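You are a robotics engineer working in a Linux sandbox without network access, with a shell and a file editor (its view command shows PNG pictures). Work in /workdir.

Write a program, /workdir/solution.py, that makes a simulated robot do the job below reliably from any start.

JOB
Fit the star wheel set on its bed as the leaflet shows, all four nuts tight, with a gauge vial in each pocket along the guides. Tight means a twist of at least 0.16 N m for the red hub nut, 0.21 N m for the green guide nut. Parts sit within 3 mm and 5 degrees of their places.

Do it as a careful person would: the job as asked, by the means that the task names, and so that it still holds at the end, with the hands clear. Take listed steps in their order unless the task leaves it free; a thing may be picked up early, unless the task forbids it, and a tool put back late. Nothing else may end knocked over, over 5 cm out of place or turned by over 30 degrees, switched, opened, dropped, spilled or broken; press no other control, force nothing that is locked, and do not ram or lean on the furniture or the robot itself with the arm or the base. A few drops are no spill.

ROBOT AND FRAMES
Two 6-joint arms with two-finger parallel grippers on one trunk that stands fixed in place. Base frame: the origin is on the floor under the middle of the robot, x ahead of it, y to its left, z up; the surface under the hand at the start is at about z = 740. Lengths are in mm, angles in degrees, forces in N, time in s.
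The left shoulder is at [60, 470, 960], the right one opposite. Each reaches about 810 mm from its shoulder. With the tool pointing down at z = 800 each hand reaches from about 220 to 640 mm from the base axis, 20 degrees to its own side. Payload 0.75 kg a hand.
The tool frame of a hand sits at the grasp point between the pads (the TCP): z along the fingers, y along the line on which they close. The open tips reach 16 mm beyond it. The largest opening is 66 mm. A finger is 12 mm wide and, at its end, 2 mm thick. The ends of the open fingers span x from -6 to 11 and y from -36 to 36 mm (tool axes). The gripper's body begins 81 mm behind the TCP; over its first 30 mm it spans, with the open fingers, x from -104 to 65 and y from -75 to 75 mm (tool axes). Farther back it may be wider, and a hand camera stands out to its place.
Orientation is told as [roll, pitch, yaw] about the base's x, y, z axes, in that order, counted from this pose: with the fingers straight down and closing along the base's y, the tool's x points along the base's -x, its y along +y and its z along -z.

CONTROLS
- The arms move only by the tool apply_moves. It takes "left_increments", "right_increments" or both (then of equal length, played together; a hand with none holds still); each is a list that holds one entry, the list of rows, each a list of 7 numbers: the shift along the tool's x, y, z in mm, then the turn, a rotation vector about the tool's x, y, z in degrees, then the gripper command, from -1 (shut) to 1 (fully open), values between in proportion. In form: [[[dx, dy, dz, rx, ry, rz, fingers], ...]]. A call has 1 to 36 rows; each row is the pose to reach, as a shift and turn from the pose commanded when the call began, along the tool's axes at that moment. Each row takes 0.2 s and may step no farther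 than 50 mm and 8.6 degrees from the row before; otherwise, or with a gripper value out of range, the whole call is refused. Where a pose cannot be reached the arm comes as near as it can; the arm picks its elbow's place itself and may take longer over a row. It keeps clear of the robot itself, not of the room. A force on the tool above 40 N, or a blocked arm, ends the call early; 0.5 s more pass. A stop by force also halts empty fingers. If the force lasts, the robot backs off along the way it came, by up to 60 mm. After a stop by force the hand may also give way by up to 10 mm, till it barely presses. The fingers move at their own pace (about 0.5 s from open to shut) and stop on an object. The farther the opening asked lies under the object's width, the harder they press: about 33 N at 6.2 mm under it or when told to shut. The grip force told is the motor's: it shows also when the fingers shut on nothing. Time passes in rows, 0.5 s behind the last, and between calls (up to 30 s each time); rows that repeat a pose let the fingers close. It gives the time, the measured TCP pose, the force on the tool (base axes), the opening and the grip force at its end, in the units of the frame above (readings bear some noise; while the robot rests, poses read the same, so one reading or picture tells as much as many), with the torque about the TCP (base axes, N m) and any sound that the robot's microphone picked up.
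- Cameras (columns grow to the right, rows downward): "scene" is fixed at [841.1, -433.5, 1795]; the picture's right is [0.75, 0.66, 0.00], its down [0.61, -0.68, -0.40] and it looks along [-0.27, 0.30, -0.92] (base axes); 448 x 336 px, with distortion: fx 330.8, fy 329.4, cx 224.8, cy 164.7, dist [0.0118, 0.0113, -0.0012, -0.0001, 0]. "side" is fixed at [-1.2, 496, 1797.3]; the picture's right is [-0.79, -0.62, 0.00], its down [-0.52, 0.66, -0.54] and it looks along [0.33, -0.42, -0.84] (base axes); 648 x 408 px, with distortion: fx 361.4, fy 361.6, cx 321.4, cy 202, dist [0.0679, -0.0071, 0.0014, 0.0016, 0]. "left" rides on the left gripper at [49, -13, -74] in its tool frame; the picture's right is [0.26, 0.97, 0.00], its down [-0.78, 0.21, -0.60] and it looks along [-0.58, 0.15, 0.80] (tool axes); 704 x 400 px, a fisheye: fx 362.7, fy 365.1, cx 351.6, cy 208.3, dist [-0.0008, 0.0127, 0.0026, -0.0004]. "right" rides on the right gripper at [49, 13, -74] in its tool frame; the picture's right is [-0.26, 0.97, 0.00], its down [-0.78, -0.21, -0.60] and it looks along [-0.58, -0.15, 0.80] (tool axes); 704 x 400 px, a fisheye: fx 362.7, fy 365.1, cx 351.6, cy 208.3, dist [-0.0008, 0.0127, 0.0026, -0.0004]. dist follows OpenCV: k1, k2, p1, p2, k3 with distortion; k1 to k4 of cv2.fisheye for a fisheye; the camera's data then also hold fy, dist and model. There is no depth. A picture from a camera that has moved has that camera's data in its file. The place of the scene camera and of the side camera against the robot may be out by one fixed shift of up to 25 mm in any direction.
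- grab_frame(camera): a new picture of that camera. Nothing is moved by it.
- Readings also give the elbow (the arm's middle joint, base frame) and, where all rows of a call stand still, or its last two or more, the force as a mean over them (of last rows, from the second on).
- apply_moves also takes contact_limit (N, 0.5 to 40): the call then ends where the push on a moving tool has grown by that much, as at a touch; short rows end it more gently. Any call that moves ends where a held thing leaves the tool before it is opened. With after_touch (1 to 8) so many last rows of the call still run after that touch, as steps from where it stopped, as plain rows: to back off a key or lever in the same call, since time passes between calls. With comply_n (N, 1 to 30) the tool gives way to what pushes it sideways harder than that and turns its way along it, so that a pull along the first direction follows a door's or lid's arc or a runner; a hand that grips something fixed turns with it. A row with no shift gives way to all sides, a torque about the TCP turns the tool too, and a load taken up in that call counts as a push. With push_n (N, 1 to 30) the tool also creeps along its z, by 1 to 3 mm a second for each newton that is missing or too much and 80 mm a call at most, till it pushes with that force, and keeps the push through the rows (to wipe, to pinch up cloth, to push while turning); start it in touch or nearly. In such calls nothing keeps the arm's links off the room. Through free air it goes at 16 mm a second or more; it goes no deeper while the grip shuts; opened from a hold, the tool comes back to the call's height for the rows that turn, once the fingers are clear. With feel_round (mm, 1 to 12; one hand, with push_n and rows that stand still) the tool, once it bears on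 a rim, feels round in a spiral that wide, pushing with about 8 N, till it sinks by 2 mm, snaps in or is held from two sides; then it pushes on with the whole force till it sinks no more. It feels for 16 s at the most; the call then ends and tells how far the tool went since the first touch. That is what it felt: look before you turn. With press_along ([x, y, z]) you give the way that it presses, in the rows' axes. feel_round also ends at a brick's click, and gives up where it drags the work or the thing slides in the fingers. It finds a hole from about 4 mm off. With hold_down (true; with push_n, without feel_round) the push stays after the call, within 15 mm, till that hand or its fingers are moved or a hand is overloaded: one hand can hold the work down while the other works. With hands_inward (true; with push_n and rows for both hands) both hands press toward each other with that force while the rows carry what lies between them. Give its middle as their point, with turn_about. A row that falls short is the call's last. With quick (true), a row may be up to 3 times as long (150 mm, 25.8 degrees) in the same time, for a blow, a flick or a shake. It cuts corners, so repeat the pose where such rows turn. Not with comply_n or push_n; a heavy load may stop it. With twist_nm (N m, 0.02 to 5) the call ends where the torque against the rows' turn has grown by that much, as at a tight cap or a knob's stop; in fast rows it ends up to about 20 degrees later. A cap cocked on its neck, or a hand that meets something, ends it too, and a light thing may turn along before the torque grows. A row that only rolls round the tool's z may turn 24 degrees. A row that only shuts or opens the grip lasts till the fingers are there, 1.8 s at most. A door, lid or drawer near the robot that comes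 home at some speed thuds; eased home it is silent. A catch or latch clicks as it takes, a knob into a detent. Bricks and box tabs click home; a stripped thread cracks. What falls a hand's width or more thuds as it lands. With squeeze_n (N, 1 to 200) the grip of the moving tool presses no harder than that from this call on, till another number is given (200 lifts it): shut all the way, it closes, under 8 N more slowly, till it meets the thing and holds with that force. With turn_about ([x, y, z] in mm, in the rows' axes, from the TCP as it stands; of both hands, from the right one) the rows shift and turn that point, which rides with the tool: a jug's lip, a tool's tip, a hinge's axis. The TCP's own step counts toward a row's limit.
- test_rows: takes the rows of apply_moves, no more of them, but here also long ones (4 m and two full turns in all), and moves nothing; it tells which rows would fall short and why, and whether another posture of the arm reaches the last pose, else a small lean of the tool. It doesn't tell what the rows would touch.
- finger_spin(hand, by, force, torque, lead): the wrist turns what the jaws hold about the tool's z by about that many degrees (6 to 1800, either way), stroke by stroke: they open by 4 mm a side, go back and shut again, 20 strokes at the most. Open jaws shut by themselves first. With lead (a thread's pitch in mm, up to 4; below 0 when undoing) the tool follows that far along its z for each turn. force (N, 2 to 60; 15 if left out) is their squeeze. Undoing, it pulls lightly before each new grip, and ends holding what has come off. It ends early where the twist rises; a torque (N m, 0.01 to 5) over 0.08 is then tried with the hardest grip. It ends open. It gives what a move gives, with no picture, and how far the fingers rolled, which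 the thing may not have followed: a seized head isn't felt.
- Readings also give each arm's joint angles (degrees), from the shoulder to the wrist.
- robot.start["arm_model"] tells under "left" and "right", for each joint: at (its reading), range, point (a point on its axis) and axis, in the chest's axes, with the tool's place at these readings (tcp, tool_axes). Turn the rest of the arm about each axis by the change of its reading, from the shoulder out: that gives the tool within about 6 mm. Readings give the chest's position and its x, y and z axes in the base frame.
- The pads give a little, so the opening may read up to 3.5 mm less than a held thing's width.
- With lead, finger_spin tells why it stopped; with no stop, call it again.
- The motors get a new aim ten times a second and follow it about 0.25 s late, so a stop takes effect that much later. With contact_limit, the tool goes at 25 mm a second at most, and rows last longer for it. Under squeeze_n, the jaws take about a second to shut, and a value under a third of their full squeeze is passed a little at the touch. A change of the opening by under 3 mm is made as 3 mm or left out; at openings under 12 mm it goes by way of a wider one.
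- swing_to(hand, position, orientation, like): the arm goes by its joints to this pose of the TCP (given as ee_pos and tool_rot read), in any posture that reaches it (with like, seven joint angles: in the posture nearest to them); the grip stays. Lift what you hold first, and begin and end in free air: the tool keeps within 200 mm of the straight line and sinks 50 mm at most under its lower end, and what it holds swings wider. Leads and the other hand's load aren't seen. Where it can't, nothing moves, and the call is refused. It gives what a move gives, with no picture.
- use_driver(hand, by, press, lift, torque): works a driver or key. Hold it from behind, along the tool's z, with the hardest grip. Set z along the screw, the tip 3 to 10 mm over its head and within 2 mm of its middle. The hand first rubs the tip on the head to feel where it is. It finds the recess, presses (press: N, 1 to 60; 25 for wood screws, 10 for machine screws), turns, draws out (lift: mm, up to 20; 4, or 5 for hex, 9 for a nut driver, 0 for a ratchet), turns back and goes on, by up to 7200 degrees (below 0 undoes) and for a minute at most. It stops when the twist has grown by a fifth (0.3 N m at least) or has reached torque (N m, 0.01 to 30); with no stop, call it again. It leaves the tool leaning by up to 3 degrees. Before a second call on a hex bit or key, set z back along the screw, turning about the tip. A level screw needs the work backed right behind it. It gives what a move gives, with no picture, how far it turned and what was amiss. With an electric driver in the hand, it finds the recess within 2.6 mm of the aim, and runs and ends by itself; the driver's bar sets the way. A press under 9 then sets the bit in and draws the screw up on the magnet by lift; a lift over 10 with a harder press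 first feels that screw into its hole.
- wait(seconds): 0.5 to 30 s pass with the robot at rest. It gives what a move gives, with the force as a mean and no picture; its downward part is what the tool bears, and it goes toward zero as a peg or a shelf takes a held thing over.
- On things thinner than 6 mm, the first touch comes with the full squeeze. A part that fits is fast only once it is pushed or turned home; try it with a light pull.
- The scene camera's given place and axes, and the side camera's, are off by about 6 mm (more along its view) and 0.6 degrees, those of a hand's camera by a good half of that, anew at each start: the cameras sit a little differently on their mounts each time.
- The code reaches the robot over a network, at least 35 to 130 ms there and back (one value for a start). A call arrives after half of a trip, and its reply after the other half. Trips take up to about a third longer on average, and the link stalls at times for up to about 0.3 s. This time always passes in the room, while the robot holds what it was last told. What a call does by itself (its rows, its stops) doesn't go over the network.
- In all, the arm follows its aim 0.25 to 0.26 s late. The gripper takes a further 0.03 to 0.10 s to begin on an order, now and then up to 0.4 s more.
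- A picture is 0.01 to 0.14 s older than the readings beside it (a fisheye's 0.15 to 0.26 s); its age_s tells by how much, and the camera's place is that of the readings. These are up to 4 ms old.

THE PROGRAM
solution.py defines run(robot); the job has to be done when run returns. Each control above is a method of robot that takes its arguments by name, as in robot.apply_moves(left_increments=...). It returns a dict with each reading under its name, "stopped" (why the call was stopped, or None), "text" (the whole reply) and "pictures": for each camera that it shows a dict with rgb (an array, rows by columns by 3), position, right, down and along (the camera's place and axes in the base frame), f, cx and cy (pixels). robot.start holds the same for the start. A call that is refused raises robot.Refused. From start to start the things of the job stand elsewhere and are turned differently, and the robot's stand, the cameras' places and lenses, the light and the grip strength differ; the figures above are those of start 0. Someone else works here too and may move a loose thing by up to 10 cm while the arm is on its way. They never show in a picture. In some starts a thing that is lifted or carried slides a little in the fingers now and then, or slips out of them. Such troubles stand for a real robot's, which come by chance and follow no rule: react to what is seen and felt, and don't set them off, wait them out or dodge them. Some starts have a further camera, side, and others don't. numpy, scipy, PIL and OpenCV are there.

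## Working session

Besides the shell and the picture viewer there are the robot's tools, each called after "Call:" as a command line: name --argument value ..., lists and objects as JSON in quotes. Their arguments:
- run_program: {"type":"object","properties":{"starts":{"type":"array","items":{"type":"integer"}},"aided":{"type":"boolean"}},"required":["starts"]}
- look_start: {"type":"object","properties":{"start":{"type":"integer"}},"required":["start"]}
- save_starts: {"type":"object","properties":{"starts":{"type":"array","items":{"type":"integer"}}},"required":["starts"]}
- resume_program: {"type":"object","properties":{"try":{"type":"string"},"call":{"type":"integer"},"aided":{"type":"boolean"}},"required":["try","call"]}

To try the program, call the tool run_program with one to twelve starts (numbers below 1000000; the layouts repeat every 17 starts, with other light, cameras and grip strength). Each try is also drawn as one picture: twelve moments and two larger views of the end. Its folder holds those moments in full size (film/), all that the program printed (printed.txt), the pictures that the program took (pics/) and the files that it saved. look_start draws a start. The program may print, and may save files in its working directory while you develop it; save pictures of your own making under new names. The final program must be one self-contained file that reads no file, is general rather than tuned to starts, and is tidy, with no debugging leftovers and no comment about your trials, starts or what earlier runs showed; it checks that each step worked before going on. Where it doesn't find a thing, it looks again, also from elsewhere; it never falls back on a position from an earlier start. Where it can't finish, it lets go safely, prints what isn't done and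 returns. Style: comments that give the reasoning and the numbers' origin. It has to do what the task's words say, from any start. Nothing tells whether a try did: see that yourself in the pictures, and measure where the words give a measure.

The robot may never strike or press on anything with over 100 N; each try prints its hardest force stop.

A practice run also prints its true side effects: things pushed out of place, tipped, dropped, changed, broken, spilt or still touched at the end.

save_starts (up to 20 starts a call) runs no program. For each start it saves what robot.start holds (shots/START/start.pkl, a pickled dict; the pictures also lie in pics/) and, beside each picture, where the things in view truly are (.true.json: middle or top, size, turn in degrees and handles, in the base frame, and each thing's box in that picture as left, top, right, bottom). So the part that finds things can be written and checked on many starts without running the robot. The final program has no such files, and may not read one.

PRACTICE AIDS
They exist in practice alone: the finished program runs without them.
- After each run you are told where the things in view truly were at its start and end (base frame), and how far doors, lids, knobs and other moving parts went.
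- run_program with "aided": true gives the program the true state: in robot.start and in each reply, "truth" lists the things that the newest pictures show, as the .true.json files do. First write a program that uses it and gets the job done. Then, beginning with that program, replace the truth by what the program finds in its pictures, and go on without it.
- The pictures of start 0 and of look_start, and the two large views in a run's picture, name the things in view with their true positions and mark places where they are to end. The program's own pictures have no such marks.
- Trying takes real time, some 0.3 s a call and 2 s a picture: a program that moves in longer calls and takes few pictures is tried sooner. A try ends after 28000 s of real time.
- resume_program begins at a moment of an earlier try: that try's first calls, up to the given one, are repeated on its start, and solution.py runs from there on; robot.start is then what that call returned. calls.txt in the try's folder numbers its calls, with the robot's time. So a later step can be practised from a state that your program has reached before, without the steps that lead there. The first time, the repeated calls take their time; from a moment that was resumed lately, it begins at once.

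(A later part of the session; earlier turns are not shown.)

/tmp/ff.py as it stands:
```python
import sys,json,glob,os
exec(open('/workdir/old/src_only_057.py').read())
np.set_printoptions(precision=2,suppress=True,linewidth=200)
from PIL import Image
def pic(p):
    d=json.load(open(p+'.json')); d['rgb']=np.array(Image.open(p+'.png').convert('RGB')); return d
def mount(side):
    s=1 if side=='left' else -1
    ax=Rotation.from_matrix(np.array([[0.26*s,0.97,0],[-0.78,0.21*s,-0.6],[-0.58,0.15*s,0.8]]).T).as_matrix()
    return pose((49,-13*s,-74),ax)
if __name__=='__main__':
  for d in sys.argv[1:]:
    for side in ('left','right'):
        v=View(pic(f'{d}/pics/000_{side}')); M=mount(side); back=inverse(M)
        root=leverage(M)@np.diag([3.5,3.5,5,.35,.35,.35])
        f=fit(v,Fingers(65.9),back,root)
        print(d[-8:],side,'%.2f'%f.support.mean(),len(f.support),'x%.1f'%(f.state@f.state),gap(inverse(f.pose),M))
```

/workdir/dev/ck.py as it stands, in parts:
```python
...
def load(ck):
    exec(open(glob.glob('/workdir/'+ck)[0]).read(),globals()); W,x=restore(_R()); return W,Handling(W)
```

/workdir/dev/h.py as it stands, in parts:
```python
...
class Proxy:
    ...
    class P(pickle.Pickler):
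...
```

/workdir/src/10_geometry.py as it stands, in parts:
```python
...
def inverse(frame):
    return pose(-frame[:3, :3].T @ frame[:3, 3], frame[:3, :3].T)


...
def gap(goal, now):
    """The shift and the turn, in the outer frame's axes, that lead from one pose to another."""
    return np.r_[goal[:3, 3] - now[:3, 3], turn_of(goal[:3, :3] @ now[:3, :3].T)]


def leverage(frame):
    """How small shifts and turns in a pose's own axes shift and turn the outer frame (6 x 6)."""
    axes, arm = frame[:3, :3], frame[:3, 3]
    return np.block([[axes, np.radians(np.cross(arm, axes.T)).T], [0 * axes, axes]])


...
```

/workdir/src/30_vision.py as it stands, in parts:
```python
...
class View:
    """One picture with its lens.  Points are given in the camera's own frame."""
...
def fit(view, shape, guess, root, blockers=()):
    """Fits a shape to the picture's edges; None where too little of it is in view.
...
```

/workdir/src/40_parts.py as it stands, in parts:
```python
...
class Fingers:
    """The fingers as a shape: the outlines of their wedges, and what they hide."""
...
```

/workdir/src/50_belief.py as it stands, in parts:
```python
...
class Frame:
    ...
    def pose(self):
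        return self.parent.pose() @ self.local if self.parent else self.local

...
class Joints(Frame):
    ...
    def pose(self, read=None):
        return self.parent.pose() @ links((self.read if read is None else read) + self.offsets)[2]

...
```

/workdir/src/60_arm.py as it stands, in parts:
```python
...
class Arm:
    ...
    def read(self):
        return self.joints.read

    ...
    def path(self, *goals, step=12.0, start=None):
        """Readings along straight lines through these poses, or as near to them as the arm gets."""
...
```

```bash
cd /workdir && cat src/70_world.py
```

```text
# ---------------------------------------------------------------------------------------------
# The things on the table, and keeping track of them.
# ---------------------------------------------------------------------------------------------

# period: the turn after which a part looks the same (0: round).  The fingers take it where it is
# width wide, with their pads at the height grip and their tips no lower than floor.
Kind = namedtuple("Kind", "name shape count height radius period width grip floor")
KINDS = {kind.name: kind for kind in (
    Kind("bed", BED, 1, SHAFT_TOP, 166, 360, 0, 0, 0),
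    Kind("guide", GUIDE, 2, 10, 100, 360, 26, 0, 1.8),
    Kind("wheel", WHEEL, 2, 22, 64, 90, 44, 0, 12.3),
    Kind("vial", VIAL, 4, 62, 15, 0, 19.6, 58, 52.5),
    Kind("red nut", RED_NUT, 1, 26, 21.5, 60, 37, 18, 0),
    Kind("green nut", GREEN_NUT, 3, 26, 14.7, 60, 25, 20, 0),
    Kind("spacer", SPACER, 3, 12, 10, 0, 20, 10.5, 2.3),
    Kind("collar", COLLAR, 1, 12, 21, 0, 42, 0, 2.3))}


def unsure(kind, sigma):
    """A round part's turn about its axis can't be seen, and so isn't doubted."""
    return np.array(sigma) * [1, 1, 1, 1, 1, 1 if kind.period else 0.01]


class Thing(Frame):
    def __init__(self, belief, kind):
        super().__init__(belief, None, pose(), np.zeros(6))
        self.kind, self.shape = kind, kind.shape
        self.seat = None  # until it is fitted
        self.source = None  # the tool's pose when it took this part from the table
        self.share = 0.0  # the most of its contour that has lain on edges since then

    def middle(self):
        return moved(self.pose(), self.shape.edges[:, :3].mean(0))

    def is_upset(self):
        return tilt_of(self.pose()) > 30

    def stir(self, sigma):
        """Adds a doubt along and about the room's axes."""
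        self.doubt(sigma if self.is_upset() else unsure(self.kind, sigma), pivot=pose(axes=self.pose()[:3, :3].T))


class World:
    def __init__(self, robot):
        self.robot, self.belief = robot, Belief()
        self.arms = [Arm(robot, self.belief, side) for side in ("left", "right")]
        self.things = []  # those whose place is known
        self.missing = [Thing(self.belief, kind) for kind in KINDS.values() for _ in range(kind.count)]
        self.bed = self.missing[0]
        self.area = None  # the outline of where the set was found: there is table for sure

    def enter(self, thing, parent, place, sigma):
        thing.put(parent, place)
        thing.stir(sigma)
        if thing in self.missing:
            self.missing.remove(thing)
            self.things.append(thing)

    def lose(self, thing):
        """The thing keeps its last place, for the search to begin at."""
        thing.put(None, thing.pose())
        thing.seat = None
        if thing in self.things:
            self.things.remove(thing)
            self.missing.append(thing)

    def nearest_arm(self, point):
        return min(self.arms, key=lambda arm: length(arm.shoulder[:2, 3] - point[:2]))

    def stack(self):
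        return [self.bed] + [thing for thing in self.things if thing.seat]

    def loose(self):
        return [thing for thing in self.things if thing.parent is None and thing is not self.bed]

    def clutter(self, but=None):
        return Clutter([thing for thing in self.things if thing is not but])

    def mark_area(self):
        points = np.vstack([moved(thing.pose(), thing.shape.edges[:, :3]) for thing in self.things])
        self.area = cv2.convexHull(points[:, :2].astype(np.float32))

    def on_table(self, points):
        return all(cv2.pointPolygonTest(self.area, point, False) >= 0 for point in points[:, :2].tolist())

    def spots(self, spacing):
        (x0, y0), (x1, y1) = self.area[:, 0].min(0), self.area[:, 0].max(0)
        return [(x, y) for x in np.arange(x0 + 20, x1, spacing) for y in np.arange(y0 + 20, y1, spacing)]

    def match(self, arm, view, thing, shape=None):
        """Fits a thing where it is believed to be.  Gives the fit, and the slopes and root to adopt it by."""
        back = inverse(arm.camera.pose())
        blockers = [(other.shape, back @ other.pose()) for other in self.things if other is not thing and shape is None]
        for hand in self.arms:
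            if length((hand.tool.pose() - thing.pose())[:3, 3]) < (45 if hand is arm else 150) or thing is hand.held:
                # Outlines right beside the fingers are wanted: they tell how deep a part sits in them.
                view = view.whole if hand is arm else view
                blockers.append((Fingers(hand.opening), back @ hand.tool.pose()))
        # Blur and glare move an outline by some 0.6 pixels, so a small thing's size tells its distance badly.
        sight = inverse(back @ thing.pose())[:3, 3]
        depth = 0 * Z if shape else sight * 0.6 * length(sight) / (view.focal[0] * thing.kind.radius)
        slopes = self.belief.slopes(arm.camera, thing)
        root = self.belief.root(slopes, depth)
        return fit(view, shape or thing.shape, back @ thing.pose(), root, blockers), slopes, root

    def observe(self, arm, view, thing, least=0.5, changes=(np.eye(4),), shape=None):
        """Corrects the belief by what a picture shows of a thing, which may have undergone one of some changes.

        Gives the share of its contour that lies on edges: 0 if under least, None if it is out of view.
        """
        start, best, share = thing.local, None, None
        for change in changes:
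            thing.local = start @ change
            found, *terms = self.match(arm, view, thing, shape)
            if found:
                share = share or 0.0
                # 22 is what six standard normal numbers' squares exceed once in a thousand times.
                if found.support.mean() > max(least, share) and found.state @ found.state < 22:
                    best, share = (thing.local, found, *terms), found.support.mean()
        thing.local = best[0] if best else start
        if best:
            self.belief.adopt(*best[1:])
        return share

    def observe_anew(self, arm, view, thing, least, usual, changes, sigma, pivot=np.eye(4)):
        """Tries some changes only if less than the usual share fits, and takes one only if it does clearly better."""
        share = self.observe(arm, view, thing, least)
        if share is None or share > usual:
            return share
        cover = self.belief.cover.copy()
        thing.doubt(sigma, pivot=pivot)
        better = self.observe(arm, view, thing, max(0.5, least, share + 0.08), changes)
        if not better:
            self.belief.cover = cover
        return better or share

    def observe_turned(self, arm, view, thing, least=0.5):
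        """Tries the turns that are easily mistaken: a nut's lobes, a wheel's hole and a guide's ends show little."""
        if thing.kind.name == "guide":
            changes = [upright(0, 0, 0, yaw) for yaw in range(-60, 61, 12)]
            return self.observe_anew(arm, view, thing, least, 0.78, changes, (1, 1, 0, 0, 0, 4))
        yaws = {60: (0, 20, -20), 90: (0, 45)}.get(thing.kind.period, (0,))
        thing.doubt((0, 0, 0, 0, 0, 8 * (thing.kind.period == 60)))
        return self.observe(arm, view, thing, least, [upright(0, 0, 0, yaw) for yaw in yaws])

    def find_fingers(self, arm, view):
        """Sets the camera's mount right by the fingertips in a picture."""
        return self.observe(arm, view, arm.tool, 0.8, shape=Fingers(arm.opening))
```

```bash
cd /workdir && cat src/30_vision.py src/50_belief.py && sed -n 1,60p src/60_arm.py && cat src/98_job.py
```

```text
# ---------------------------------------------------------------------------------------------
# Pictures, and fitting known shapes to their edges.
# ---------------------------------------------------------------------------------------------

class View:
    """One picture with its lens.  Points are given in the camera's own frame."""

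    BINS = 8  # of the edges' directions

    def __init__(self, picture):
        self.picture, self.rgb = picture, picture["rgb"]
        self.focal = np.array([picture["f"], picture.get("fy", picture["f"])])
        self.centre = np.array([picture["cx"], picture["cy"]])
        self.dist = np.array(picture.get("dist", np.zeros(5)), float)
        self.fisheye = picture.get("model") == "fisheye"
        self.told = pose(picture["position"], Rotation.from_matrix(np.array([picture[k] for k in ("right", "down", "along")]).T).as_matrix())
        self.size = np.array(self.rgb.shape[1::-1])
        self.blind = np.zeros(self.rgb.shape[:2], bool)  # where the hand's own fingers are
        self.smooth = cv2.GaussianBlur(self.rgb.astype(np.float32), (0, 0), 0.8)

    def pixels(self, points):
        k = self.dist
        if self.fisheye:
            off = np.hypot(points[..., 0], points[..., 1]) + 1e-9
            angle = np.arctan2(off, points[..., 2])
            bent = angle * np.polyval([k[3], k[2], k[1], k[0], 1], np.minimum(angle, 1.4) ** 2)
            return self.centre + self.focal * points[..., :2] * (bent / off)[..., None]
        x, y = (points[..., i] / np.maximum(points[..., 2], 1e-6) for i in (0, 1))
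        r2 = x * x + y * y
        gain = np.polyval([k[4], k[1], k[0], 1], np.minimum(r2, 3))
        return self.centre + self.focal * np.stack([x * gain + 2 * k[2] * x * y + k[3] * (r2 + 2 * x * x),
                                                    y * gain + 2 * k[3] * x * y + k[2] * (r2 + 2 * y * y)], -1)

    def rays(self, pixels):
        pixels = np.array(pixels, float).reshape(-1, 1, 2)
        lens = np.array([[self.focal[0], 0, self.centre[0]], [0, self.focal[1], self.centre[1]], [0, 0, 1]])
        flat = (cv2.fisheye if self.fisheye else cv2).undistortPoints(pixels, lens, self.dist)[:, 0]
        return unit(np.c_[flat, np.ones(len(flat))])

    def open_at(self, pixels, margin=3):
        """Whether pixels lie in the picture and clear of the fingers."""
        inside = ((pixels >= margin) & (pixels < self.size - 1 - margin)).all(-1)
        return inside & ~self.at(self.blind, pixels)

    def at(self, image, pixels):
        index = np.clip(np.round(pixels), 0, self.size - 1).astype(int)
        return image[index[..., 1], index[..., 0]]

    @cached_property
    def whole(self):
        """The same picture with nothing left out."""
        return View(self.picture)

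    @cached_property
    def slopes(self):
        return [cv2.Sobel(self.smooth, cv2.CV_32F, dx, 1 - dx, scale=1 / 8) for dx in (1, 0)]

    @cached_property
    def grain(self):
        """The slope that noise alone gives: most of a picture is plain table and wall."""
        return max(0.35, float(np.median(np.sqrt((self.slopes[0] ** 2 + self.slopes[1] ** 2).mean(2))[~self.blind])))

    @cached_property
    def edge_maps(self):
        """For each direction, how near an edge of that direction is, less the clutter around."""
        gx, gy = self.slopes
        xx, yy, xy = (cv2.GaussianBlur(m.mean(2), (0, 0), 0.7) for m in (gx * gx, gy * gy, gx * gy))
        angle, strength = 0.5 * np.arctan2(2 * xy, xx - yy), np.sqrt(np.hypot(xx - yy, 2 * xy))
        v, u = np.indices(angle.shape, np.float32)
        ridge = (strength > 2 * self.grain) & ~self.blind
        for side in (-1, 1):
            ridge &= strength >= cv2.remap(strength, u + side * np.cos(angle), v + side * np.sin(angle), cv2.INTER_LINEAR)
        maps = []
        for k in range(self.BINS):
            chosen = ridge & (np.abs(wrap(angle - k * np.pi / self.BINS, np.pi)) < np.pi / self.BINS)
            near = np.exp(-cv2.distanceTransform((~chosen).astype(np.uint8), cv2.DIST_L2, 3) ** 2 / (2 * 2.5 ** 2))
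            maps.append(near - cv2.blur(near, (25, 25)))
        return np.array(maps)

    def edges_across(self, pixels, normals, reach):
        """Offsets and weights of the edges met along each normal within reach pixels."""
        offsets = np.arange(-reach - 1, reach + 1.1, 0.5)
        spots = (pixels[:, None] + normals[:, None] * offsets[:, None]).astype(np.float32)
        tangents = (normals[:, ::-1] * (-1, 1)).astype(np.float32)[:, None]
        gx, gy = (sum(cv2.remap(slope, spots + side * tangents, None, cv2.INTER_CUBIC, borderMode=cv2.BORDER_REPLICATE)
                      for side in (-1.5, 0, 1.5)) / 3 for slope in self.slopes)
        nx, ny = normals[:, 0, None, None], normals[:, 1, None, None]
        across, along = np.sqrt(((gx * nx + gy * ny) ** 2).mean(2)), np.sqrt(((gy * nx - gx * ny) ** 2).mean(2))
        before, here, after = across[:, :-2], across[:, 1:-1], across[:, 2:]
        peak = (here > before) & (here >= after) & (along[:, 1:-1] < 0.6 * here) & self.open_at(spots[:, 1:-1], 2)
        place = offsets[1:-1] + 0.25 * (before - after) / np.minimum(before - 2 * here + after, -1e-6) * peak
        # Faint edges count nearly as much as strong ones once they stand out of the grain, but
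        # the halo of a strong edge right beside them does not.
        weight = peak * here ** 2 / (here ** 2 + (2.5 * self.grain) ** 2) * np.sqrt(here / (maximum_filter1d(here, 13, axis=1) + 1e-6))
        best = np.argsort(-weight, 1)[:, :6]
        return np.take_along_axis(place, best, 1), np.take_along_axis(weight, best, 1)


Fit = namedtuple("Fit", "pose state information score support")


def sighted(view, shape, frame, blockers=(), most=700):
    """The visible contour of a shape with this pose in the camera: points and steps, in its axes."""
    found = shape.contours(inverse(frame)[:3, 3])
    points = moved(frame, found[:, :3])
    found = found[view.open_at(view.pixels(points)) & (points[:, 2] > 10)]
    if len(found):
        # One sample in two pixels of contour is all the picture holds.
        ends = [view.pixels(moved(frame, found[:, :3] + k * found[:, 3:])) for k in (0, 1)]
        run = np.cumsum(np.linalg.norm(ends[1] - ends[0], axis=1))
        found = found[np.unique((run / max(2.0, run[-1] / (1.5 * most))).astype(int), return_index=True)[1]]
    for blocker, place in [(shape, frame), *blockers]:
        found = found[~blocker.hides(inverse(place)[:3, 3], moved(inverse(place) @ frame, found[:, :3]))]
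    return found[:, :3], found[:, 3:]


def fit(view, shape, guess, root, blockers=()):
    """Fits a shape to the picture's edges; None where too little of it is in view.

    guess is its pose in the camera, and may be off by nudge(root @ state) for a state of six
    standard normal numbers.  The result holds the pose, that state with its information matrix,
    a score, and for each sample of the contour how well it lies on an edge (0 to 1).
    """
    def placed(state):
        return guess @ nudge(root @ state)

    def linear(state, points, steps):
        pixels = view.pixels(moved(placed(state), points))
        normals = unit(view.pixels(moved(placed(state), points + 0.1 * steps)) - pixels)[:, ::-1] * (-1, 1)
        flow = np.stack([view.pixels(moved(placed(state + 0.01 * e), points)) - pixels for e in np.eye(6)], -1) / 0.01
        return pixels, normals, flow

    def refine(state, contour, widths):
        pixels, normals, flow = linear(state, *contour)
        slope = (flow * normals[..., None]).sum(1)
        offsets, weights = view.edges_across(pixels, normals, math.ceil(2.2 * widths[0]))
        step = np.zeros(6)
        for width in widths:
            for _ in range(4):
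                # Each sample is drawn to the edges near it; 0.15 stands for "no edge here".
                pull = weights * np.exp(-0.5 * ((offsets - (slope @ step)[:, None]) / width) ** 2)
                trust = pull.sum(1) / (pull.sum(1) + 0.15)
                target = (pull * offsets).sum(1) / (pull.sum(1) + 1e-9)
                # Neighbouring samples err alike, so each counts for a fifth.
                weighted = slope.T * (0.2 * trust / width ** 2)
                information = weighted @ slope + np.eye(6)
                step = np.linalg.solve(information, weighted @ target - state)
        support = (weights * np.exp(-0.5 * (offsets - (slope @ step)[:, None]) ** 2)).max(1)
        state = state + step
        return Fit(placed(state), state, information, 0.2 * support.sum() - 0.15 * state @ state, support)

    def best_of(starts, contour):
        return max((refine(refine(state, contour, (4.0, 3.0)).state, contour, (2.5, 1.8, 1.2)) for state in starts), key=lambda f: f.score)

    def voted(state, contour):
        """The states near this one that shift the whole contour onto the most edges."""
        pixels, normals, flow = linear(state, *contour)
        search = int(min(90, 3 * np.linalg.norm(flow.mean(0), 2)))
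        if search <= 5:
            return [state]
        grid = np.arange(-search, search + 1, 2)
        shifts = np.stack(np.meshgrid(grid, grid), -1)
        bins = np.round(np.arctan2(normals[:, 1], normals[:, 0]) / np.pi * view.BINS).astype(int) % view.BINS
        spots = np.clip(np.round(pixels).astype(int) + shifts[:, :, None], 0, view.size - 1)
        votes = view.edge_maps[bins, spots[..., 1], spots[..., 0]].sum(-1)
        peaks = np.argwhere(votes == cv2.dilate(votes, np.ones((3, 3))))
        peaks = peaks[np.argsort(-votes[tuple(peaks.T)])[:3 + search // 30]]
        flow = flow.reshape(-1, 6)
        solve = np.linalg.solve(flow.T @ flow / len(pixels) + 4 * np.eye(6), flow.T / len(pixels))
        return [state] + [state + solve @ np.tile(shifts[tuple(peak)], len(pixels)) for peak in peaks]

    contour = sighted(view, shape, guess, blockers, 300)
    if len(contour[0]) < 15:
        return None
    # Edges draw a contour in from about 4 pixels.  Where the doubt turns or swells it by more,
    # the search begins on both sides as well.
    _, normals, flow = linear(np.zeros(6), *contour)
    _, sizes, ways = np.linalg.svd(((flow - flow.mean(0)) * normals[..., None]).sum(1) / len(flow) ** 0.5, full_matrices=False)
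    seeds = [np.zeros(6)] + [side * way for size, way in zip(sizes[:2], ways) if size > 2.5 for side in (-1.3, 1.3)]
    found = best_of([start for seed in seeds for start in voted(seed, contour)], contour)
    # A stretch that has found no edge may lie beside it, if the rest of the contour lets it move:
    # a guide's arcs fit as well when its holes are missed.
    _, normals, flow = linear(found.state, *contour)
    adrift = (flow * normals[..., None]).sum(1)[found.support < 0.3]
    way = eigh(adrift.T @ adrift, found.information)[1][:, -1]
    pixels = np.abs(adrift @ way).max(initial=0)
    found = best_of([found.state] + [found.state + way * by / pixels for by in (-18, -9, 9, 18) if abs(by) < 10 * pixels], contour)
    for widths in ((2.0, 1.4, 1.0), (1.0, 0.8)):
        contour = sighted(view, shape, found.pose, blockers)
        if len(contour[0]) < 15:
            return None
        found = refine(found.state, contour, widths)
    return found


# ---------------------------------------------------------------------------------------------
# What is believed: a tree of frames (arms, cameras, bed, parts) under one Kalman filter.  The
# joints read some degrees off, so every sighting corrects the arm as well as the thing seen.
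# ---------------------------------------------------------------------------------------------

class Belief:
    # No sighting is better than the shapes are known: mm, then degrees.
    FLOOR = np.array([0.1, 0.1, 0.1, 0.05, 0.05, 0.05])

    def __init__(self):
        self.frames = []
        self.cover = np.zeros((0, 0))  # the covariance of all frames' errors, six numbers each

    def enrol(self, frame):
        self.frames.append(frame)
        self.cover = np.pad(self.cover, (0, 6))
        return slice(len(self.cover) - 6, len(self.cover))

    def slopes(self, camera, thing):
        """How each error of the belief shows in the thing's pose as the camera sees it."""
        slopes, place = np.zeros((6, len(self.cover))), thing.pose()
        for frame, sign in ((thing, 1), (camera, -1)):
            while frame:
                slopes[:, frame.slot] += sign * frame.effect(place)
                frame = frame.parent
        return slopes

    def root(self, slopes, depth):
        """The root of a sighting's covariance; the sighting itself may be off by the shift depth."""
        return np.linalg.cholesky(slopes @ self.cover @ slopes.T + np.diag(self.FLOOR ** 2) + np.pad(np.outer(depth, depth), (0, 3)))

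    def adopt(self, found, slopes, root):
        gain = np.linalg.solve(root, slopes @ self.cover).T
        self.cover = self.cover - gain @ (np.eye(6) - np.linalg.inv(found.information)) @ gain.T
        change = gain @ found.state
        for frame in self.frames:
            frame.correct(change[frame.slot])


class Frame:
    """A pose on a parent frame (None: the room), unsure by sigma along and about its own axes."""

    def __init__(self, belief, parent, local, sigma):
        self.belief, self.slot = belief, belief.enrol(self)
        self.parent, self.local = parent, local
        self.doubt(sigma, kept=0)

    def pose(self):
        return self.parent.pose() @ self.local if self.parent else self.local

    def put(self, parent, place):
        """Hangs the frame on another parent, without any doubt; place is its pose in the room."""
        self.parent, self.local = parent, inverse(parent.pose()) @ place if parent else place
        self.doubt(np.zeros(6), kept=0)

    def doubt(self, sigma, kept=1.0, pivot=np.eye(4)):
        """Keeps this share of the frame's error so far, and adds one about a pose on the frame."""
        cover, root = self.belief.cover, leverage(pivot) * sigma
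        cover[self.slot] *= kept
        cover[:, self.slot] *= kept
        cover[self.slot, self.slot] += root @ root.T

    def effect(self, place):
        """How this frame's error shifts and turns a pose that rides on it, in that pose's axes."""
        return leverage(inverse(place) @ self.pose())

    def correct(self, error):
        self.local = self.local @ nudge(error)


class Joints(Frame):
    """An arm's links.  Their error is the six amounts by which the joints read too little."""

    def __init__(self, belief, base, sigma):
        self.read, self.offsets = np.zeros(6), np.zeros(6)
        super().__init__(belief, base, None, sigma)

    def pose(self, read=None):
        return self.parent.pose() @ links((self.read if read is None else read) + self.offsets)[2]

    def effect(self, place):
        place = inverse(self.parent.pose()) @ place
        return np.kron(np.eye(2), place[:3, :3].T) @ rates(self.read + self.offsets, place[:3, 3])

    def correct(self, error):
        self.offsets = self.offsets + error


# ---------------------------------------------------------------------------------------------
# Moving an arm.  Goals are joint readings, so that each joint's friction can be allowed for.
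# ---------------------------------------------------------------------------------------------

OPEN = 66.0


class Trouble(Exception):
    """A step has not come off."""


@contextmanager
def reported():
    """A trouble ends the block and is printed."""
    try:
        yield
    except Trouble as trouble:
        print(trouble)


def lags(read):
    """Command less reading at which each joint comes to rest after turning down, and after turning up.

    Measured on the arms: a part for bare friction, and one for each 100 mm of the weight's lever.
    """
    points, axes, tool = links(read)
    levers = (np.cross((points[3] + tool[:3, 3]) / 2 - points, -Z) * axes).sum(1) / 100
    return (np.array([[-0.16, -0.23, -0.5, -0.15, -0.25, -0.2], [0.16, 0.43, 0.17, 0.15, 0.3, 0.2]])
            - levers * np.array([[0, 0.48, 0.11, 1.1, 0.4, 0], [0, 0.13, 0, 1.1, 0.3, 0]]))


def spaced(corners, most):
    """The readings from the first corner on through the others, in steps of at most these angles."""
    path = []
    for first, last in zip(corners, corners[1:]):
        path += list(np.linspace(first, last, 2 + int(np.abs((last - first) / most).max()))[1:])
    return path


class Arm:
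    SHORT = np.array([0.06, 0.25, 0.28, 0.1, 0.17, 0.15])  # this far short of its lag, no joint stirs
    SLACK = np.array([0.01, 0.06, 0.04, 0.1, 0.05, 0.1])  # smaller turns aren't tried
    # What the offsets don't explain; it changes over about 20 degrees of joint travel.
    WANDER = np.array([0.6, 0.6, 0.6, 0.2, 0.2, 0.2])

    def __init__(self, robot, belief, side):
        self.robot, self.side = robot, side
        self.sign = 1 if side == "left" else -1
        self.signs = np.array([-1, 1, 1, -1, 1, -1]) if side == "left" else np.ones(6)
        self.shoulder = pose((60, 470 * self.sign, 960))
        self.base = Frame(belief, None, self.shoulder, (4, 4, 2, 0.4, 0.4, 0.2))
        self.joints = Joints(belief, self.base, (1.1, 0.5, 0.6, 3.2, 2, 3.5))
        self.tool = Frame(belief, self.joints, pose(), self.WANDER)
        self.held = None
        self.take(robot.start)
        mount = inverse(self.shoulder @ links(self.read)[2]) @ View(robot.start["pictures"][side]).told
        self.camera = Frame(belief, self.tool, mount, (3.5, 3.5, 5, 0.35, 0.35, 0.35))
        self.command, self.grip = self.read, OPEN


# ---------------------------------------------------------------------------------------------
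# The job.
# ---------------------------------------------------------------------------------------------

class Job:
    TRIES = 9  # for each seat

    def __init__(self, robot):
        self.world = World(robot)
        self.handling = Handling(self.world)
        self.survey = Survey(self.handling)
        self.left = seats()

    def get_bearings(self):
        world = self.world
        for arm in world.arms:
            world.find_fingers(arm, View(world.robot.start["pictures"][arm.side]))
        for _ in range(3):
            with reported():
                self.survey.find_bed()
                self.survey.search()
                world.mark_area()
                return True
        return False

    def plan(self, seat, whim):
        """The best route of any part for a seat.  One that sticks above the seat has to come off first."""
        parts = [part for part in self.world.things if part.kind is seat.kind and not part.seat]
        routes = [Route(self.world, part, seat, whim) for part in [part for part in parts if part.parent] or parts]
        routes = [route for route in routes if route.target]
        if not routes:
            raise Trouble(f"no hand gets a {seat.kind.name} there" if parts else f"no {seat.kind.name} is found")
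        return min(routes, key=lambda route: route.cost)

    def fetch(self, seat, whim):
        """Gets a part into a hand that can take it straight to a seat, and gives that route."""
        world = self.world
        for _ in range(6):
            route = self.plan(seat, whim)
            if route.origin:
                if route.part in world.loose():
                    self.survey.check_on(route.origin.best(route.hold)[0], route.part)
                    route = self.plan(seat, whim)
                self.handling.take(route)
                route = self.plan(seat, whim)
            if route.target is route.goal and not route.part.is_upset():
                return route
            self.handling.relay(route)
        raise Trouble(f"no hand gets a {seat.kind.name} there")

    def inspect(self, part, seat, heights):
        """Looks for a part at these heights over a seat, from up to three sides; gives its height or None."""
        world, place = self.world, self.world.bed.pose() @ seat.place
        arm = min(world.arms, key=lambda arm: length((arm.tool.pose() - place)[:3, 3]))
        yaws = (0, 20, -20) if part.kind.period == 60 else (0,)
        part.stir((0, 0, 1.5, 0, 0, 8 * (len(yaws) > 1)))
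        for swivel in (0, 25, -25):
            self.handling.face(arm, place[:3, 3], 130, swivel=swivel)
            view = arm.look()
            for thing in world.stack():
                if thing is not part:
                    world.observe(arm, view, thing)
            if world.observe(arm, view, part, 0.5, [upright(0, 0, height, yaw) for height in heights for yaw in yaws]):
                return part.local[2, 3] - seat.place[2, 3]
        return None

    def check_seat(self, part, seat):
        """Sees whether a part that was left over a seat is on it, sticks above it, or has fallen off."""
        def set_on_seat():
            self.world.enter(part, *seated(self.world.bed, seat, yaw_of(part.local)))

        height = self.inspect(part, seat, (0, 4))
        if height is None or height > 2:
            set_on_seat()
            height = self.inspect(part, seat, np.arange(-8 * ("nut" in part.kind.name), seat.entry, 4))
        if height is None:
            self.world.lose(part)
            raise Trouble(f"{seat.name} is not seen on its seat")
        # The height of a slim part is told less well; but a vial can only catch on a wheel, 22 mm up.
        if height > {"vial": 8, "red nut": 4.5, "green nut": 4.5}.get(part.kind.name, 2.5):
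            raise Trouble(f"{seat.name} sticks {height:.0f} mm above its seat")
        if height > -2.5:  # only a nut that is partly run down lies lower
            set_on_seat()
        part.seat = seat

    def free_hands(self, seat):
        """After a trouble: lifts the hands clear, and puts back what one of them holds."""
        world = self.world
        for arm in world.arms:
            arm.rest()
            part, place = arm.held, world.bed.pose() @ seat.place
            if part and arm.holds():
                with reported():
                    self.handling.rise(arm)
            if part and (not arm.holds() or part.pose()[2, 3] < CLEAR - 25):
                # It has slipped out or is wedged.  Over its seat it may well slide down by itself.
                if length((part.pose() - place)[:2, 3]) < 10:
                    self.handling.let_go(arm, *seated(world.bed, seat))
                else:
                    self.handling.let_go(arm, None, part.pose(), RESTING)
                    world.lose(part)
            elif part and part.source is not None:
                self.handling.set_down(arm, lambda: part.source)
            elif not part:
                if arm.grip == 0:
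                    arm.set_grip(min(arm.opening + GAPE, OPEN))
                self.handling.rise(arm)

    def fill(self, seat, whim):
        world = self.world
        for part in list(world.things):
            if part.parent is world.bed and not part.seat:
                with reported():
                    self.check_seat(part, seat)
        part = next((part for part in world.things if part.seat is seat), None)
        if not part:
            self.survey.search(again=all(part.seat or part.kind is not seat.kind for part in world.things))
            route = self.fetch(seat, whim)
            part = route.part
            Threading(self.handling, route, seat).run()
            self.check_seat(part, seat)
        if "nut" in part.kind.name:
            Tightening(self.handling, part, seat).run()

    def complete(self, seat):
        for tries in range(self.TRIES):
            with reported():
                if tries:
                    self.free_hands(seat)
                self.fill(seat, whim=max(0, tries - 1))
                return True
        return False

    def review(self):
        """Looks the whole set over from both sides; gives the seats whose parts are not seen on them."""
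        world = self.world
        # The other parts are shut in by now, and largely hidden.
        unseen = {part for part in world.stack() if part.kind.name in ("vial", "red nut", "green nut")}
        for swivel in (0, 30, -30):
            for arm in world.arms:
                if unseen:
                    self.handling.face(arm, moved(world.bed.pose(), 30 * X + 30 * Z), 150, 30, swivel)
                    view = arm.look()
                    unseen -= {thing for thing in world.stack() if world.observe(arm, view, thing, 0.4)}
        return [part.seat for part in world.things if part in unseen]

    def run(self):
        if self.get_bearings():
            while self.left and self.complete(self.left[0]):
                self.left.pop(0)
        if not self.left:
            with reported():
                for seat in self.review():
                    print(f"{seat.name} was fitted, but is not seen at the last look")
        else:
            print("not done:", ", ".join(seat.name for seat in self.left))
            with reported():
                self.free_hands(self.left[0])
        for arm in self.world.arms:
            with reported():
                self.handling.park(arm)


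def run(robot):
    Job(robot).run()
```

```bash
cd /workdir && cat src/94_tightening.py src/92_threading.py src/85_seats.py
```

```text
class Tightening:
    """Runs a nut down by drawing a finger back along its side, then grips it and swivels the hand.

    No wrist gets over the bed to spin a nut; at the middle post the fingertips just reach its axis.
    A stance is how far beyond that axis the fingertips go, and the hand's lean there.
    """

    GAP = 5.0  # between the nut and each finger as they pass it
    HEIGHT = 19.5  # of the fingertips on the nut, whose lobes stand from 10 to 23 mm
    RUN = 7.5  # a nut goes down by six turns of 1.25 mm
    WAIST = 2700.0  # N mm for each degree that the waist is held back, by the force readings
    TIPS = np.array([FINGER[-1, 1], 0, FINGER[-1, 0]])  # between the leaning fingers' foremost corners

    def __init__(self, handling, nut, seat):
        self.handling, self.world, self.nut = handling, handling.world, nut
        self.radius, self.bottom = nut.kind.radius, seat.place[2, 3] - self.RUN
        self.back = -self.radius - 3.5
        self.arm = self.world.nearest_arm(nut.pose()[:3, 3])
        self.azimuth = self.arm.azimuth_to(nut.pose()[:3, 3])
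        self.stance = None

    def height(self):
        """How far the nut has yet to go down."""
        return self.nut.local[2, 3] - self.bottom

    def tool(self, out, up=0.0, aside=0.0, stance=None):
        """The pose with the fingertips so far beyond the nut's axis.

        Drawn back, the hand stands steeper, which lifts its camera over the next post.
        """
        far, lean = stance or self.stance
        spot = self.nut.pose()[:3, 3] + about(2, self.azimuth) @ (out, aside, self.HEIGHT + up)
        return tool_for(self.TIPS, spot, self.azimuth, np.interp(out, (self.back, far), (lean - 7, lean)))

    def offset(self, tool=None):
        """Of the fingertips from where they belong on the nut's axis: ahead, to the left and up."""
        tool = self.arm.tool.pose() if tool is None else tool
        return about(2, -azimuth_of(tool)) @ (moved(tool, self.TIPS) - self.nut.pose()[:3, 3] - self.HEIGHT * Z)

    def take_stance(self, opening, price, steepest, asides):
        """Chooses the stance by price(reach, readings) and by the room, and goes behind the nut."""
        arm, down = self.arm, -max(self.height(), 0)
        clutter, cloud = self.world.clutter(self.nut), hand_cloud(arm, opening)
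        stances = [(far, lean) for far in range(-11, 13) for lean in range(steepest, 68)]
        costs = [price(stance[0], arm.reading_for(np.array([self.tool(out, down, 0, stance) for out in (stance[0], self.back)])))
                 for stance in stances]
        self.stance, least = None, np.inf
        for cost, stance in sorted(zip(costs, stances)):
            if cost < least:
                spots = [(stance[0], 0), (stance[0], 6)] + [(self.back, aside) for aside in asides]
                cost += clutter.crowding(cloud, [self.tool(out, down, aside, stance) for out, aside in spots])
                if cost < least:
                    self.stance, least = stance, cost
        if not self.stance:
            raise Trouble(f"no hand gets at the {self.nut.kind.name}")
        if length(self.offset()) > 80:
            self.handling.clear_for(arm)
            self.handling.travel(arm, self.lookout())
        arm.set_grip(opening)

    def lookout(self):
        """From lower down, the lobes don't show how the nut is turned."""
        return self.tool(self.back - 22, 42)

    def look(self, tool):
        """Looks at the nut from this pose, and gives its yaw."""
        for _ in range(3):
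            self.arm.glide(tool, step=8)
            view = self.arm.look()
            for thing in self.world.stack():
                if thing is not self.nut:
                    self.world.observe(self.arm, view, thing)
            if self.world.observe_turned(self.arm, view, self.nut, 0.45):
                return yaw_of(self.nut.local)
            self.nut.doubt((0.2, 0.2, 1, 0.2, 0.2, 0))
            tool = shifted(tool, 6 * Z)
        self.nut.seat = None
        raise Trouble(f"the {self.nut.kind.name} is not seen on its stud")

    def rub(self, force, dip):
        """Three strokes of the right finger; each turns the nut by one of its six faces.

        The waist is soft: aimed beyond the nut, it presses the finger on with a steady force.
        """
        out = self.arm.path(self.tool(self.stance[0], dip), step=7)
        pull = np.array(self.arm.path(self.tool(self.back, -dip), step=5, start=out[-1]))
        lever = length((self.nut.pose() - self.arm.shoulder)[:2, 3])
        bias = np.eye(6)[0] * (force * lever / self.WAIST + math.degrees(self.GAP / lever))
        press = spaced([out[-1], out[-1] + bias, out[-1] + bias], 0.3 if dip else 1.5)
        release = spaced([pull[-1] + bias, pull[-1] + bias, pull[-1]], 1.5)
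        self.arm.follow([*out, *press, *(pull + bias), *release] * 3)

    def run_down(self):
        def price(far, reads):
            # The shoulder may stick 1.5 degrees short of its end.
            return 0.3 * strain(reads + 1.5 * np.eye(6)[1]).sum() - 0.8 * far if reads[:, 4].min() > 8 else np.inf

        self.take_stance(2 * (self.radius + self.GAP), price, 36, (0, 18, 35))
        self.look(self.lookout())
        self.look(self.tool(self.back))
        heights, force = [np.inf, np.inf, self.height()], 3.0
        while len(heights) < 45:
            # Until its thread has caught, a nut is easily flicked off: it is stroked softly and downward.
            self.rub(force, dip=1.5 * (force < 8))
            self.nut.doubt((0, 0, 0.7, 0, 0, 0))
            self.look(self.tool(self.back))
            heights.append(self.height())
            # Six strokes should have been good for 1.25 mm.
            if force < 8:
                force = min(force + 1.7, 8)
            elif heights[-3] - heights[-1] < 0.45:
                if heights[-1] < 1.3:
                    return
                force = min(force + 1.5, 12.5)
        raise Trouble(f"the {self.nut.kind.name} does not run down")

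    def swivel(self, start, by):
        """Readings that swivel the hand about the nut's axis, as far as there is room.

        The shoulder stays, since it moves in jerks; the forearm rolls, up to 66 degrees.
        """
        arm, path = self.arm, [start]
        clutter, (points, margins) = self.world.clutter(self.nut), hand_cloud(arm, arm.opening)
        tool = arm.tool_at(start)
        centre = np.r_[self.nut.pose()[:2, 3], moved(tool, self.TIPS)[2]]
        pivot = moved(inverse(tool), centre) * (1, 0, 1)
        room = min(1.2, (clutter.distance(moved(tool, points)) / margins).min() - 0.1)
        for angle in np.linspace(0, by, 1 + round(2 * abs(by)))[1:]:
            goal = tool_for(pivot, moved(tool, pivot), azimuth_of(tool) + angle, 180 - tilt_of(arm.tool_at(path[-1])))
            read = arm.solve(goal, path[-1], pivot, sideways=0.1, upward=0.2, lean=30, swivel=0.5, shoulder=0.002)
            if abs(read[3]) > max(66, abs(start[3])) or (clutter.distance(moved(arm.tool_at(read), points)) / margins).min() < room:
                break
            path.append(np.r_[read[0], start[1], read[2:]])
        return spaced([start, *path[3:-1:3], path[-1]], (3, 2, 3, 9, 7, 9))

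    def turn_of(self, read):
        return wrap(azimuth_of(self.arm.tool_at(read)) - self.azimuth)

    def stand_for_twist(self, depth):
        """Takes a stance no deeper than this; gives its readings and the ends of the swivel from there."""
        def price(far, reads):
            # The wrist's bend gives the swivel its range.
            return (0.1 * strain(reads).sum() - 0.3 * min(reads[0, 4], 36) - 0.15 * far - 1.2 * min(far, 1)
                    if reads[:, 4].min() > 8 and far <= depth else np.inf)

        self.take_stance(2 * self.radius + 5, price, 28, (0,))
        straight = self.arm.reading_for(self.tool(self.stance[0]))
        return straight, *(self.turn_of(self.swivel(straight, by)[-1]) for by in (-30, 28))

    def embrace(self, goal):
        """Puts the open fingers on both sides of the nut; if the shoulder sticks, by the other joints."""
        arm = self.arm
        arm.glide(self.tool(self.back), step=8)
        arm.glide(goal, step=5)
        for _ in range(4):
            ahead, _, up = self.offset() - self.offset(goal)
            if abs(up) < 1.5 and (abs(ahead) < 0.9 or self.stance[0] > 2):
                break
            arm.follow([arm.solve(goal, arm.read, self.TIPS, sideways=0.2, upward=0.2, lean=3, swivel=0.5, shoulder=0.002)], fine=True)

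    def twist(self, start, flat):
        """Grips the nut from these readings and swivels the hand; gives what that is worth as a proof."""
        arm, opening, proof = self.arm, self.arm.grip, 0
        self.embrace(arm.tool_at(start))
        ahead, _, up = self.offset()
        if ahead > -9 and abs(up) < 3:
            # The full squeeze on a green nut, and as much twist on the red one.
            arm.set_grip(0, squeeze_n=450 / self.radius)
            first = self.turn_of(arm.read)
            if arm.opening > self.nut.kind.width - 7:
                with reported():  # with the joints' friction, a fingertip's push may read as 40 N
                    arm.follow(self.swivel(arm.read, -26))
            last, narrowed = self.turn_of(arm.read), self.nut.kind.width - arm.opening
            # The hand has to turn by some degrees before the pads' give is taken up.
            if first - last > 5.5:
                by_pads = narrowed < 1.2 and flat - first < 24 and flat - last > 6.5
                by_tip = 1.2 <= narrowed < 10 and 28 < flat - last < 56
                proof = by_pads / 2 + by_tip / 4
            self.nut.local = self.nut.local @ upright(0, 0, 0, (last - first) / 2)
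            arm.set_grip(opening)
        arm.glide(self.tool(self.back), step=6)
        return proof

    def tighten(self):
        """Turns the nut on until it withstands two twists by the pads, or four by a fingertip.

        The pads lie flat on it when they point 30 degrees off a lobe.  Swivelled a little past
        that they give over 0.4 N m, since the nut cannot lag without parting them; short of it
        they slip.  Where the hand cannot swivel so far, it grips shallowly instead, with the left
        fingertip behind a lobe.  That pushes with some 25 N at 12 mm from the axis.
        """
        self.stand_for_twist(9)
        mark, proof = self.look(self.lookout()), 0
        for _ in range(40):
            straight, least, most = self.stand_for_twist(9)
            lowest = max(least + 8, most - 45)
            flat = lowest + (yaw_of(self.nut.pose()) - 30 - self.azimuth - lowest) % 60
            if flat > most + 21:
                straight, least, most = self.stand_for_twist(np.clip(-1 - self.radius * heading(flat - 30)[1], -7, -2))
            proof += self.twist(self.swivel(straight, min(max(flat - 3, least + 16), most))[-1], flat)
            yaw = self.look(self.lookout())
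            # A sighting may be off by 2 degrees, and even a tight nut creeps a little.
            if abs(wrap(yaw - mark, 60)) > 2 + 2 * proof:
                mark, proof = yaw, 0
            if proof >= 1:
                return
        raise Trouble(f"the {self.nut.kind.name} does not get tight")

    def run(self):
        self.run_down()
        self.tighten()
        self.handling.rise(self.arm)


def seated(bed, seat, yaw=0.0):
    """The parent, pose and doubt of a part that lies on a seat, turned by about this yaw."""
    # The holes have half a millimetre of play, the pockets two; posts and square shaft fix the turn.
    play = 1.2 if seat.kind.name == "vial" else 0.4
    yaw, doubt = (yaw - wrap(yaw, seat.kind.period), 0.7) if seat.kind.name in ("guide", "wheel") else (yaw, 2.0)
    return bed, bed.pose() @ seat.place @ upright(0, 0, 0, yaw), (play, play, 0.4, 0.3, 0.3, doubt)


class Threading:
    """Lowers a held part on to its seat, and lets go of it.

    The holes have a millimetre of play and the arm is no better than that, so the part is
    pressed down lightly and rubbed about until it sinks.
    """

    # From, to (in mm outward from the shoulder) and half the width of each search.
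    SEARCHES = ((-1.8, 3, 1.8), (-3.5, 4, 2.2), (-5, 5, 3), (-5, 5, 3))

    def __init__(self, handling, route, seat):
        self.handling, self.seat, self.part = handling, seat, route.part
        self.arm, _, self.way = route.goal.best(route.hold)
        self.release = self.way[2, 3]
        self.holes = POSTS if seat.kind.name == "guide" else [0 * Z]
        self.taken = self.hold = self.part.local  # how the part sat in the fingers at first, and as steered by
        self.witnesses = []

    def place(self):
        return self.handling.world.bed.pose() @ self.seat.place

    def goal(self, height, out=0.0, aside=0.0, twist=0.0):
        """The tool's pose for the part at this height over its seat, and this much beside it."""
        place = self.place() @ upright(0, 0, height - self.release, twist) @ self.way
        return shifted(place @ inverse(self.hold), about(2, self.arm.azimuth_to(place[:3, 3])) @ (out, aside, 0))

    def height(self, hold=None):
        """Of the part's highest hole over its seat."""
        part = self.part.pose() if hold is None else self.arm.tool.pose() @ hold
        return moved(inverse(self.place()) @ part, self.holes)[:, 2].max()

    def look(self, give):
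        """A push bends the arm and shifts the part in the fingers by about give mm."""
        self.arm.tool.doubt(give * np.array([1, 0.5, 0.5, 0.1, 0.2, 0.1]))
        seen = self.handling.see_held(self.arm, give, self.handling.world.stack(), self.witnesses)
        if seen is False or tilt_of(inverse(self.taken) @ self.part.local) > 20:
            raise Trouble(f"{self.seat.name} has shifted in the fingers")
        # A guide that bears on a post's top tips; steering it level would only tip it further.
        if len(self.holes) == 1 or not -5.5 < self.height() - self.seat.entry < 2:
            self.hold = self.part.local

    def weave(self, height, out, width):
        """Rubs the part to both sides and 0.8 mm outward, the arm aiming at this height.

        The wrist gives way outward under the push, and the shoulder moves smoothly only while
        it keeps its direction: so the search runs that way.  A guide's holes want a twist too.
        """
        path = [self.arm.read]
        for k in range(1, 7):
            at = out + 0.8 * k / 6
            twist = 0.6 * width * heading(170 * at)[1] if len(self.holes) > 1 else 0
            path.append(self.arm.solve(self.goal(height, at, width * heading(60 * k)[1], twist), path[-1]))
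            path[-1][1] = max(path[-1][1], path[-2][1])
        self.arm.follow(path[1:], fine=True)

    def has_sunk(self, out):
        """Lying on a stud's top, a part reads up to 3 mm too low, or more if it tips in the fingers."""
        entry = self.seat.entry
        if self.height(self.hold) > entry - 3.5:
            return False
        self.look(0.7)
        if entry - 5.5 < self.height() < entry - 2:
            self.arm.glide(self.goal(entry - 9, min(out, 0)), step=2, fine=True)
            self.look(0.7)
        return self.height() <= entry - 5.5

    def enter(self):
        arm, entry = self.arm, self.seat.entry
        for first, last, width in self.SEARCHES:
            arm.glide(self.goal(entry + 10, first))
            self.look(0.3)
            # 5 mm too low, the arm presses with about 6 N.
            arm.glide(self.goal(entry + 2, first), self.goal(entry - 5, first), step=2, fine=True)
            for out in np.arange(first, last, 0.8):
                if self.has_sunk(out):
                    return
                self.weave(entry - 5, out, width)
            if self.has_sunk(last):
                return
            arm.glide(shifted(arm.tool.pose(), 14 * Z), step=4)
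            self.look(0.7)
        raise Trouble(f"{self.seat.name} does not go on")

    def lower(self):
        """Now the stud guides the part.  Friction would wedge it if it bore outward on the stud."""
        for _ in range(7):
            start = self.height()
            if start < self.release + 3:
                return
            aim = max(self.release - 1.5, start - 18)
            self.arm.glide(self.goal(aim, -0.7), step=3, fine=True)
            self.look(0.4)
            if self.height() > aim + 4.5:
                for out in (-2.4, -1.6, -0.8, 0):
                    self.weave(self.height() - 5, out, 1.5)
                self.look(0.7)

    def centre(self):
        """Only a vial has so much play that it could end 3 mm from its place."""
        for _ in range(4):
            if length((self.part.pose() - self.place())[:2, 3]) < 1.2:
                return
            self.arm.trim(self.goal(max(self.release, 2.5)), self.hold[:3, 3])
            self.look(0.4)

    def run(self):
        handling, arm, part = self.handling, self.arm, self.part
        handling.go_over(arm, self.goal(self.release), self.place() @ self.way)
        self.look(1.0)
        # Leaning far, a hand's camera sees a small part edge on, and can't tell how far out it is.
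        if part.kind.name in ("spacer", "green nut") and tilt_of(self.goal(0)) < 135:
            tools = [between(self.goal(self.release), arm.tool.pose(), share) for share in np.linspace(0, 1, 5)]
            self.witnesses = [other for other in handling.world.arms if other is not arm and not other.held
                              and handling.watch(other, moved(self.place(), self.seat.entry * Z), arm, tools)]
        self.enter()
        self.lower()
        if self.height() > self.seat.entry - 2:
            raise Trouble(f"{self.seat.name} has come off again")
        if part.kind.name == "vial":
            self.centre()
        handling.let_go(arm, *seated(handling.world.bed, self.seat, yaw_of(inverse(self.place()) @ part.pose())))


def seats():
    """The seats in the leaflet's order; within one of its steps the farthest comes first."""
    def seat(name, kind, at, z, top, loose=0, tilts=(0,)):
        return Seat(name, KINDS[kind], pose((*at[:2], z)), top - z, loose, tilts)

    hub, posts = 0 * Z, list(zip(("middle", "left", "right"), POSTS))
    return [
        seat("the collar", "collar", hub, 0, SHAFT_TOP, 10),
        seat("the lower guide", "guide", hub, 12, POST_TOP, 10),
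        seat("the lower wheel", "wheel", hub, 12, SHAFT_TOP, 10),
        *(seat(f"the {name} spacer", "spacer", at, 22, POST_TOP, 33, (0, 4, 8, 12, 16)) for name, at in posts),
        seat("the upper guide", "guide", hub, 34, POST_TOP, 10),
        seat("the upper wheel", "wheel", hub, 34, SHAFT_TOP, 5),
        *(seat(f"the {name} green nut", "green nut", at, 51.5, POST_TOP, 3, (0, 4, 8)) for name, at in posts),
        seat("the red nut", "red nut", hub, 64, SHAFT_TOP),
        *(seat(f"the vial at {angle} degrees", "vial", 58 * heading(angle), 0, 44, 17) for angle in (22.5, -22.5, 67.5, -67.5))]
```

```bash
cd /workdir && nproc && cat > /tmp/ff2.py <<'E'
exec(open('/tmp/ff.py').read().split("if __name__")[0])
import itertools,time,hashlib
from multiprocessing import Pool
cv2.setNumThreads(1)
def one(a):
    d,side=a
    v=View(pic(f'{d}/pics/000_{side}')); M=mount(side)
    out=[]
    t=time.time()
    for s in itertools.product((0,-5,5),repeat=3):
        M2=M@pose(s)
        root=leverage(M2)@np.diag([3.5,3.5,5,.35,.35,.35])
        f=fit(v,Fingers(65.9),inverse(M2),root)
        if f: out.append((f.support.mean(),f.score,f.state@f.state,s,gap(inverse(f.pose),M)[:3],len(f.support)))
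    return d,side,out,time.time()-t
if __name__=='__main__':
    seen=set();jobs=[]
    for p in sorted(glob.glob('runs/*/pics/000_left.png')+glob.glob('shots/*/pics/000_left.png')):
        d=os.path.dirname(os.path.dirname(p))
        h=hashlib.md5(open(p[:-4]+'.json','rb').read()).hexdigest()
        if h in seen: continue
        seen.add(h); jobs+=[(d,'left'),(d,'right')]
    print(len(jobs))
    import pickle
    with Pool(int(sys.argv[1])) as P: res=P.map(one,jobs)
    pickle.dump(res,open('/tmp/ff2.pkl','wb'))
E
ls runs/*/pics/000_left.png shots/*/pics/000_left.png 2>/dev/null | wc -l; OMP_NUM_THREADS=1 OPENBLAS_NUM_THREADS=1 timeout 500 python /tmp/ff2.py $(nproc)
```

```text
2
183
186
```

```bash
cd /workdir && ls -la /tmp/ff2.pkl; ps aux | grep ff2 | head -3; python - <<'E'
import pickle,numpy as np,os
np.set_printoptions(precision=1,suppress=True,linewidth=200)
if os.path.exists('/tmp/ff2.pkl'):
  res=pickle.load(open('/tmp/ff2.pkl','rb'))
  print(len(res),np.mean([r[3] for r in res]))
E
```

```text
agent    14686  0.0  0.0   4320  2632 ?        S    08:35   0:00 grep ff2ls: cannot access '/tmp/ff2.pkl': No such file or directory
```

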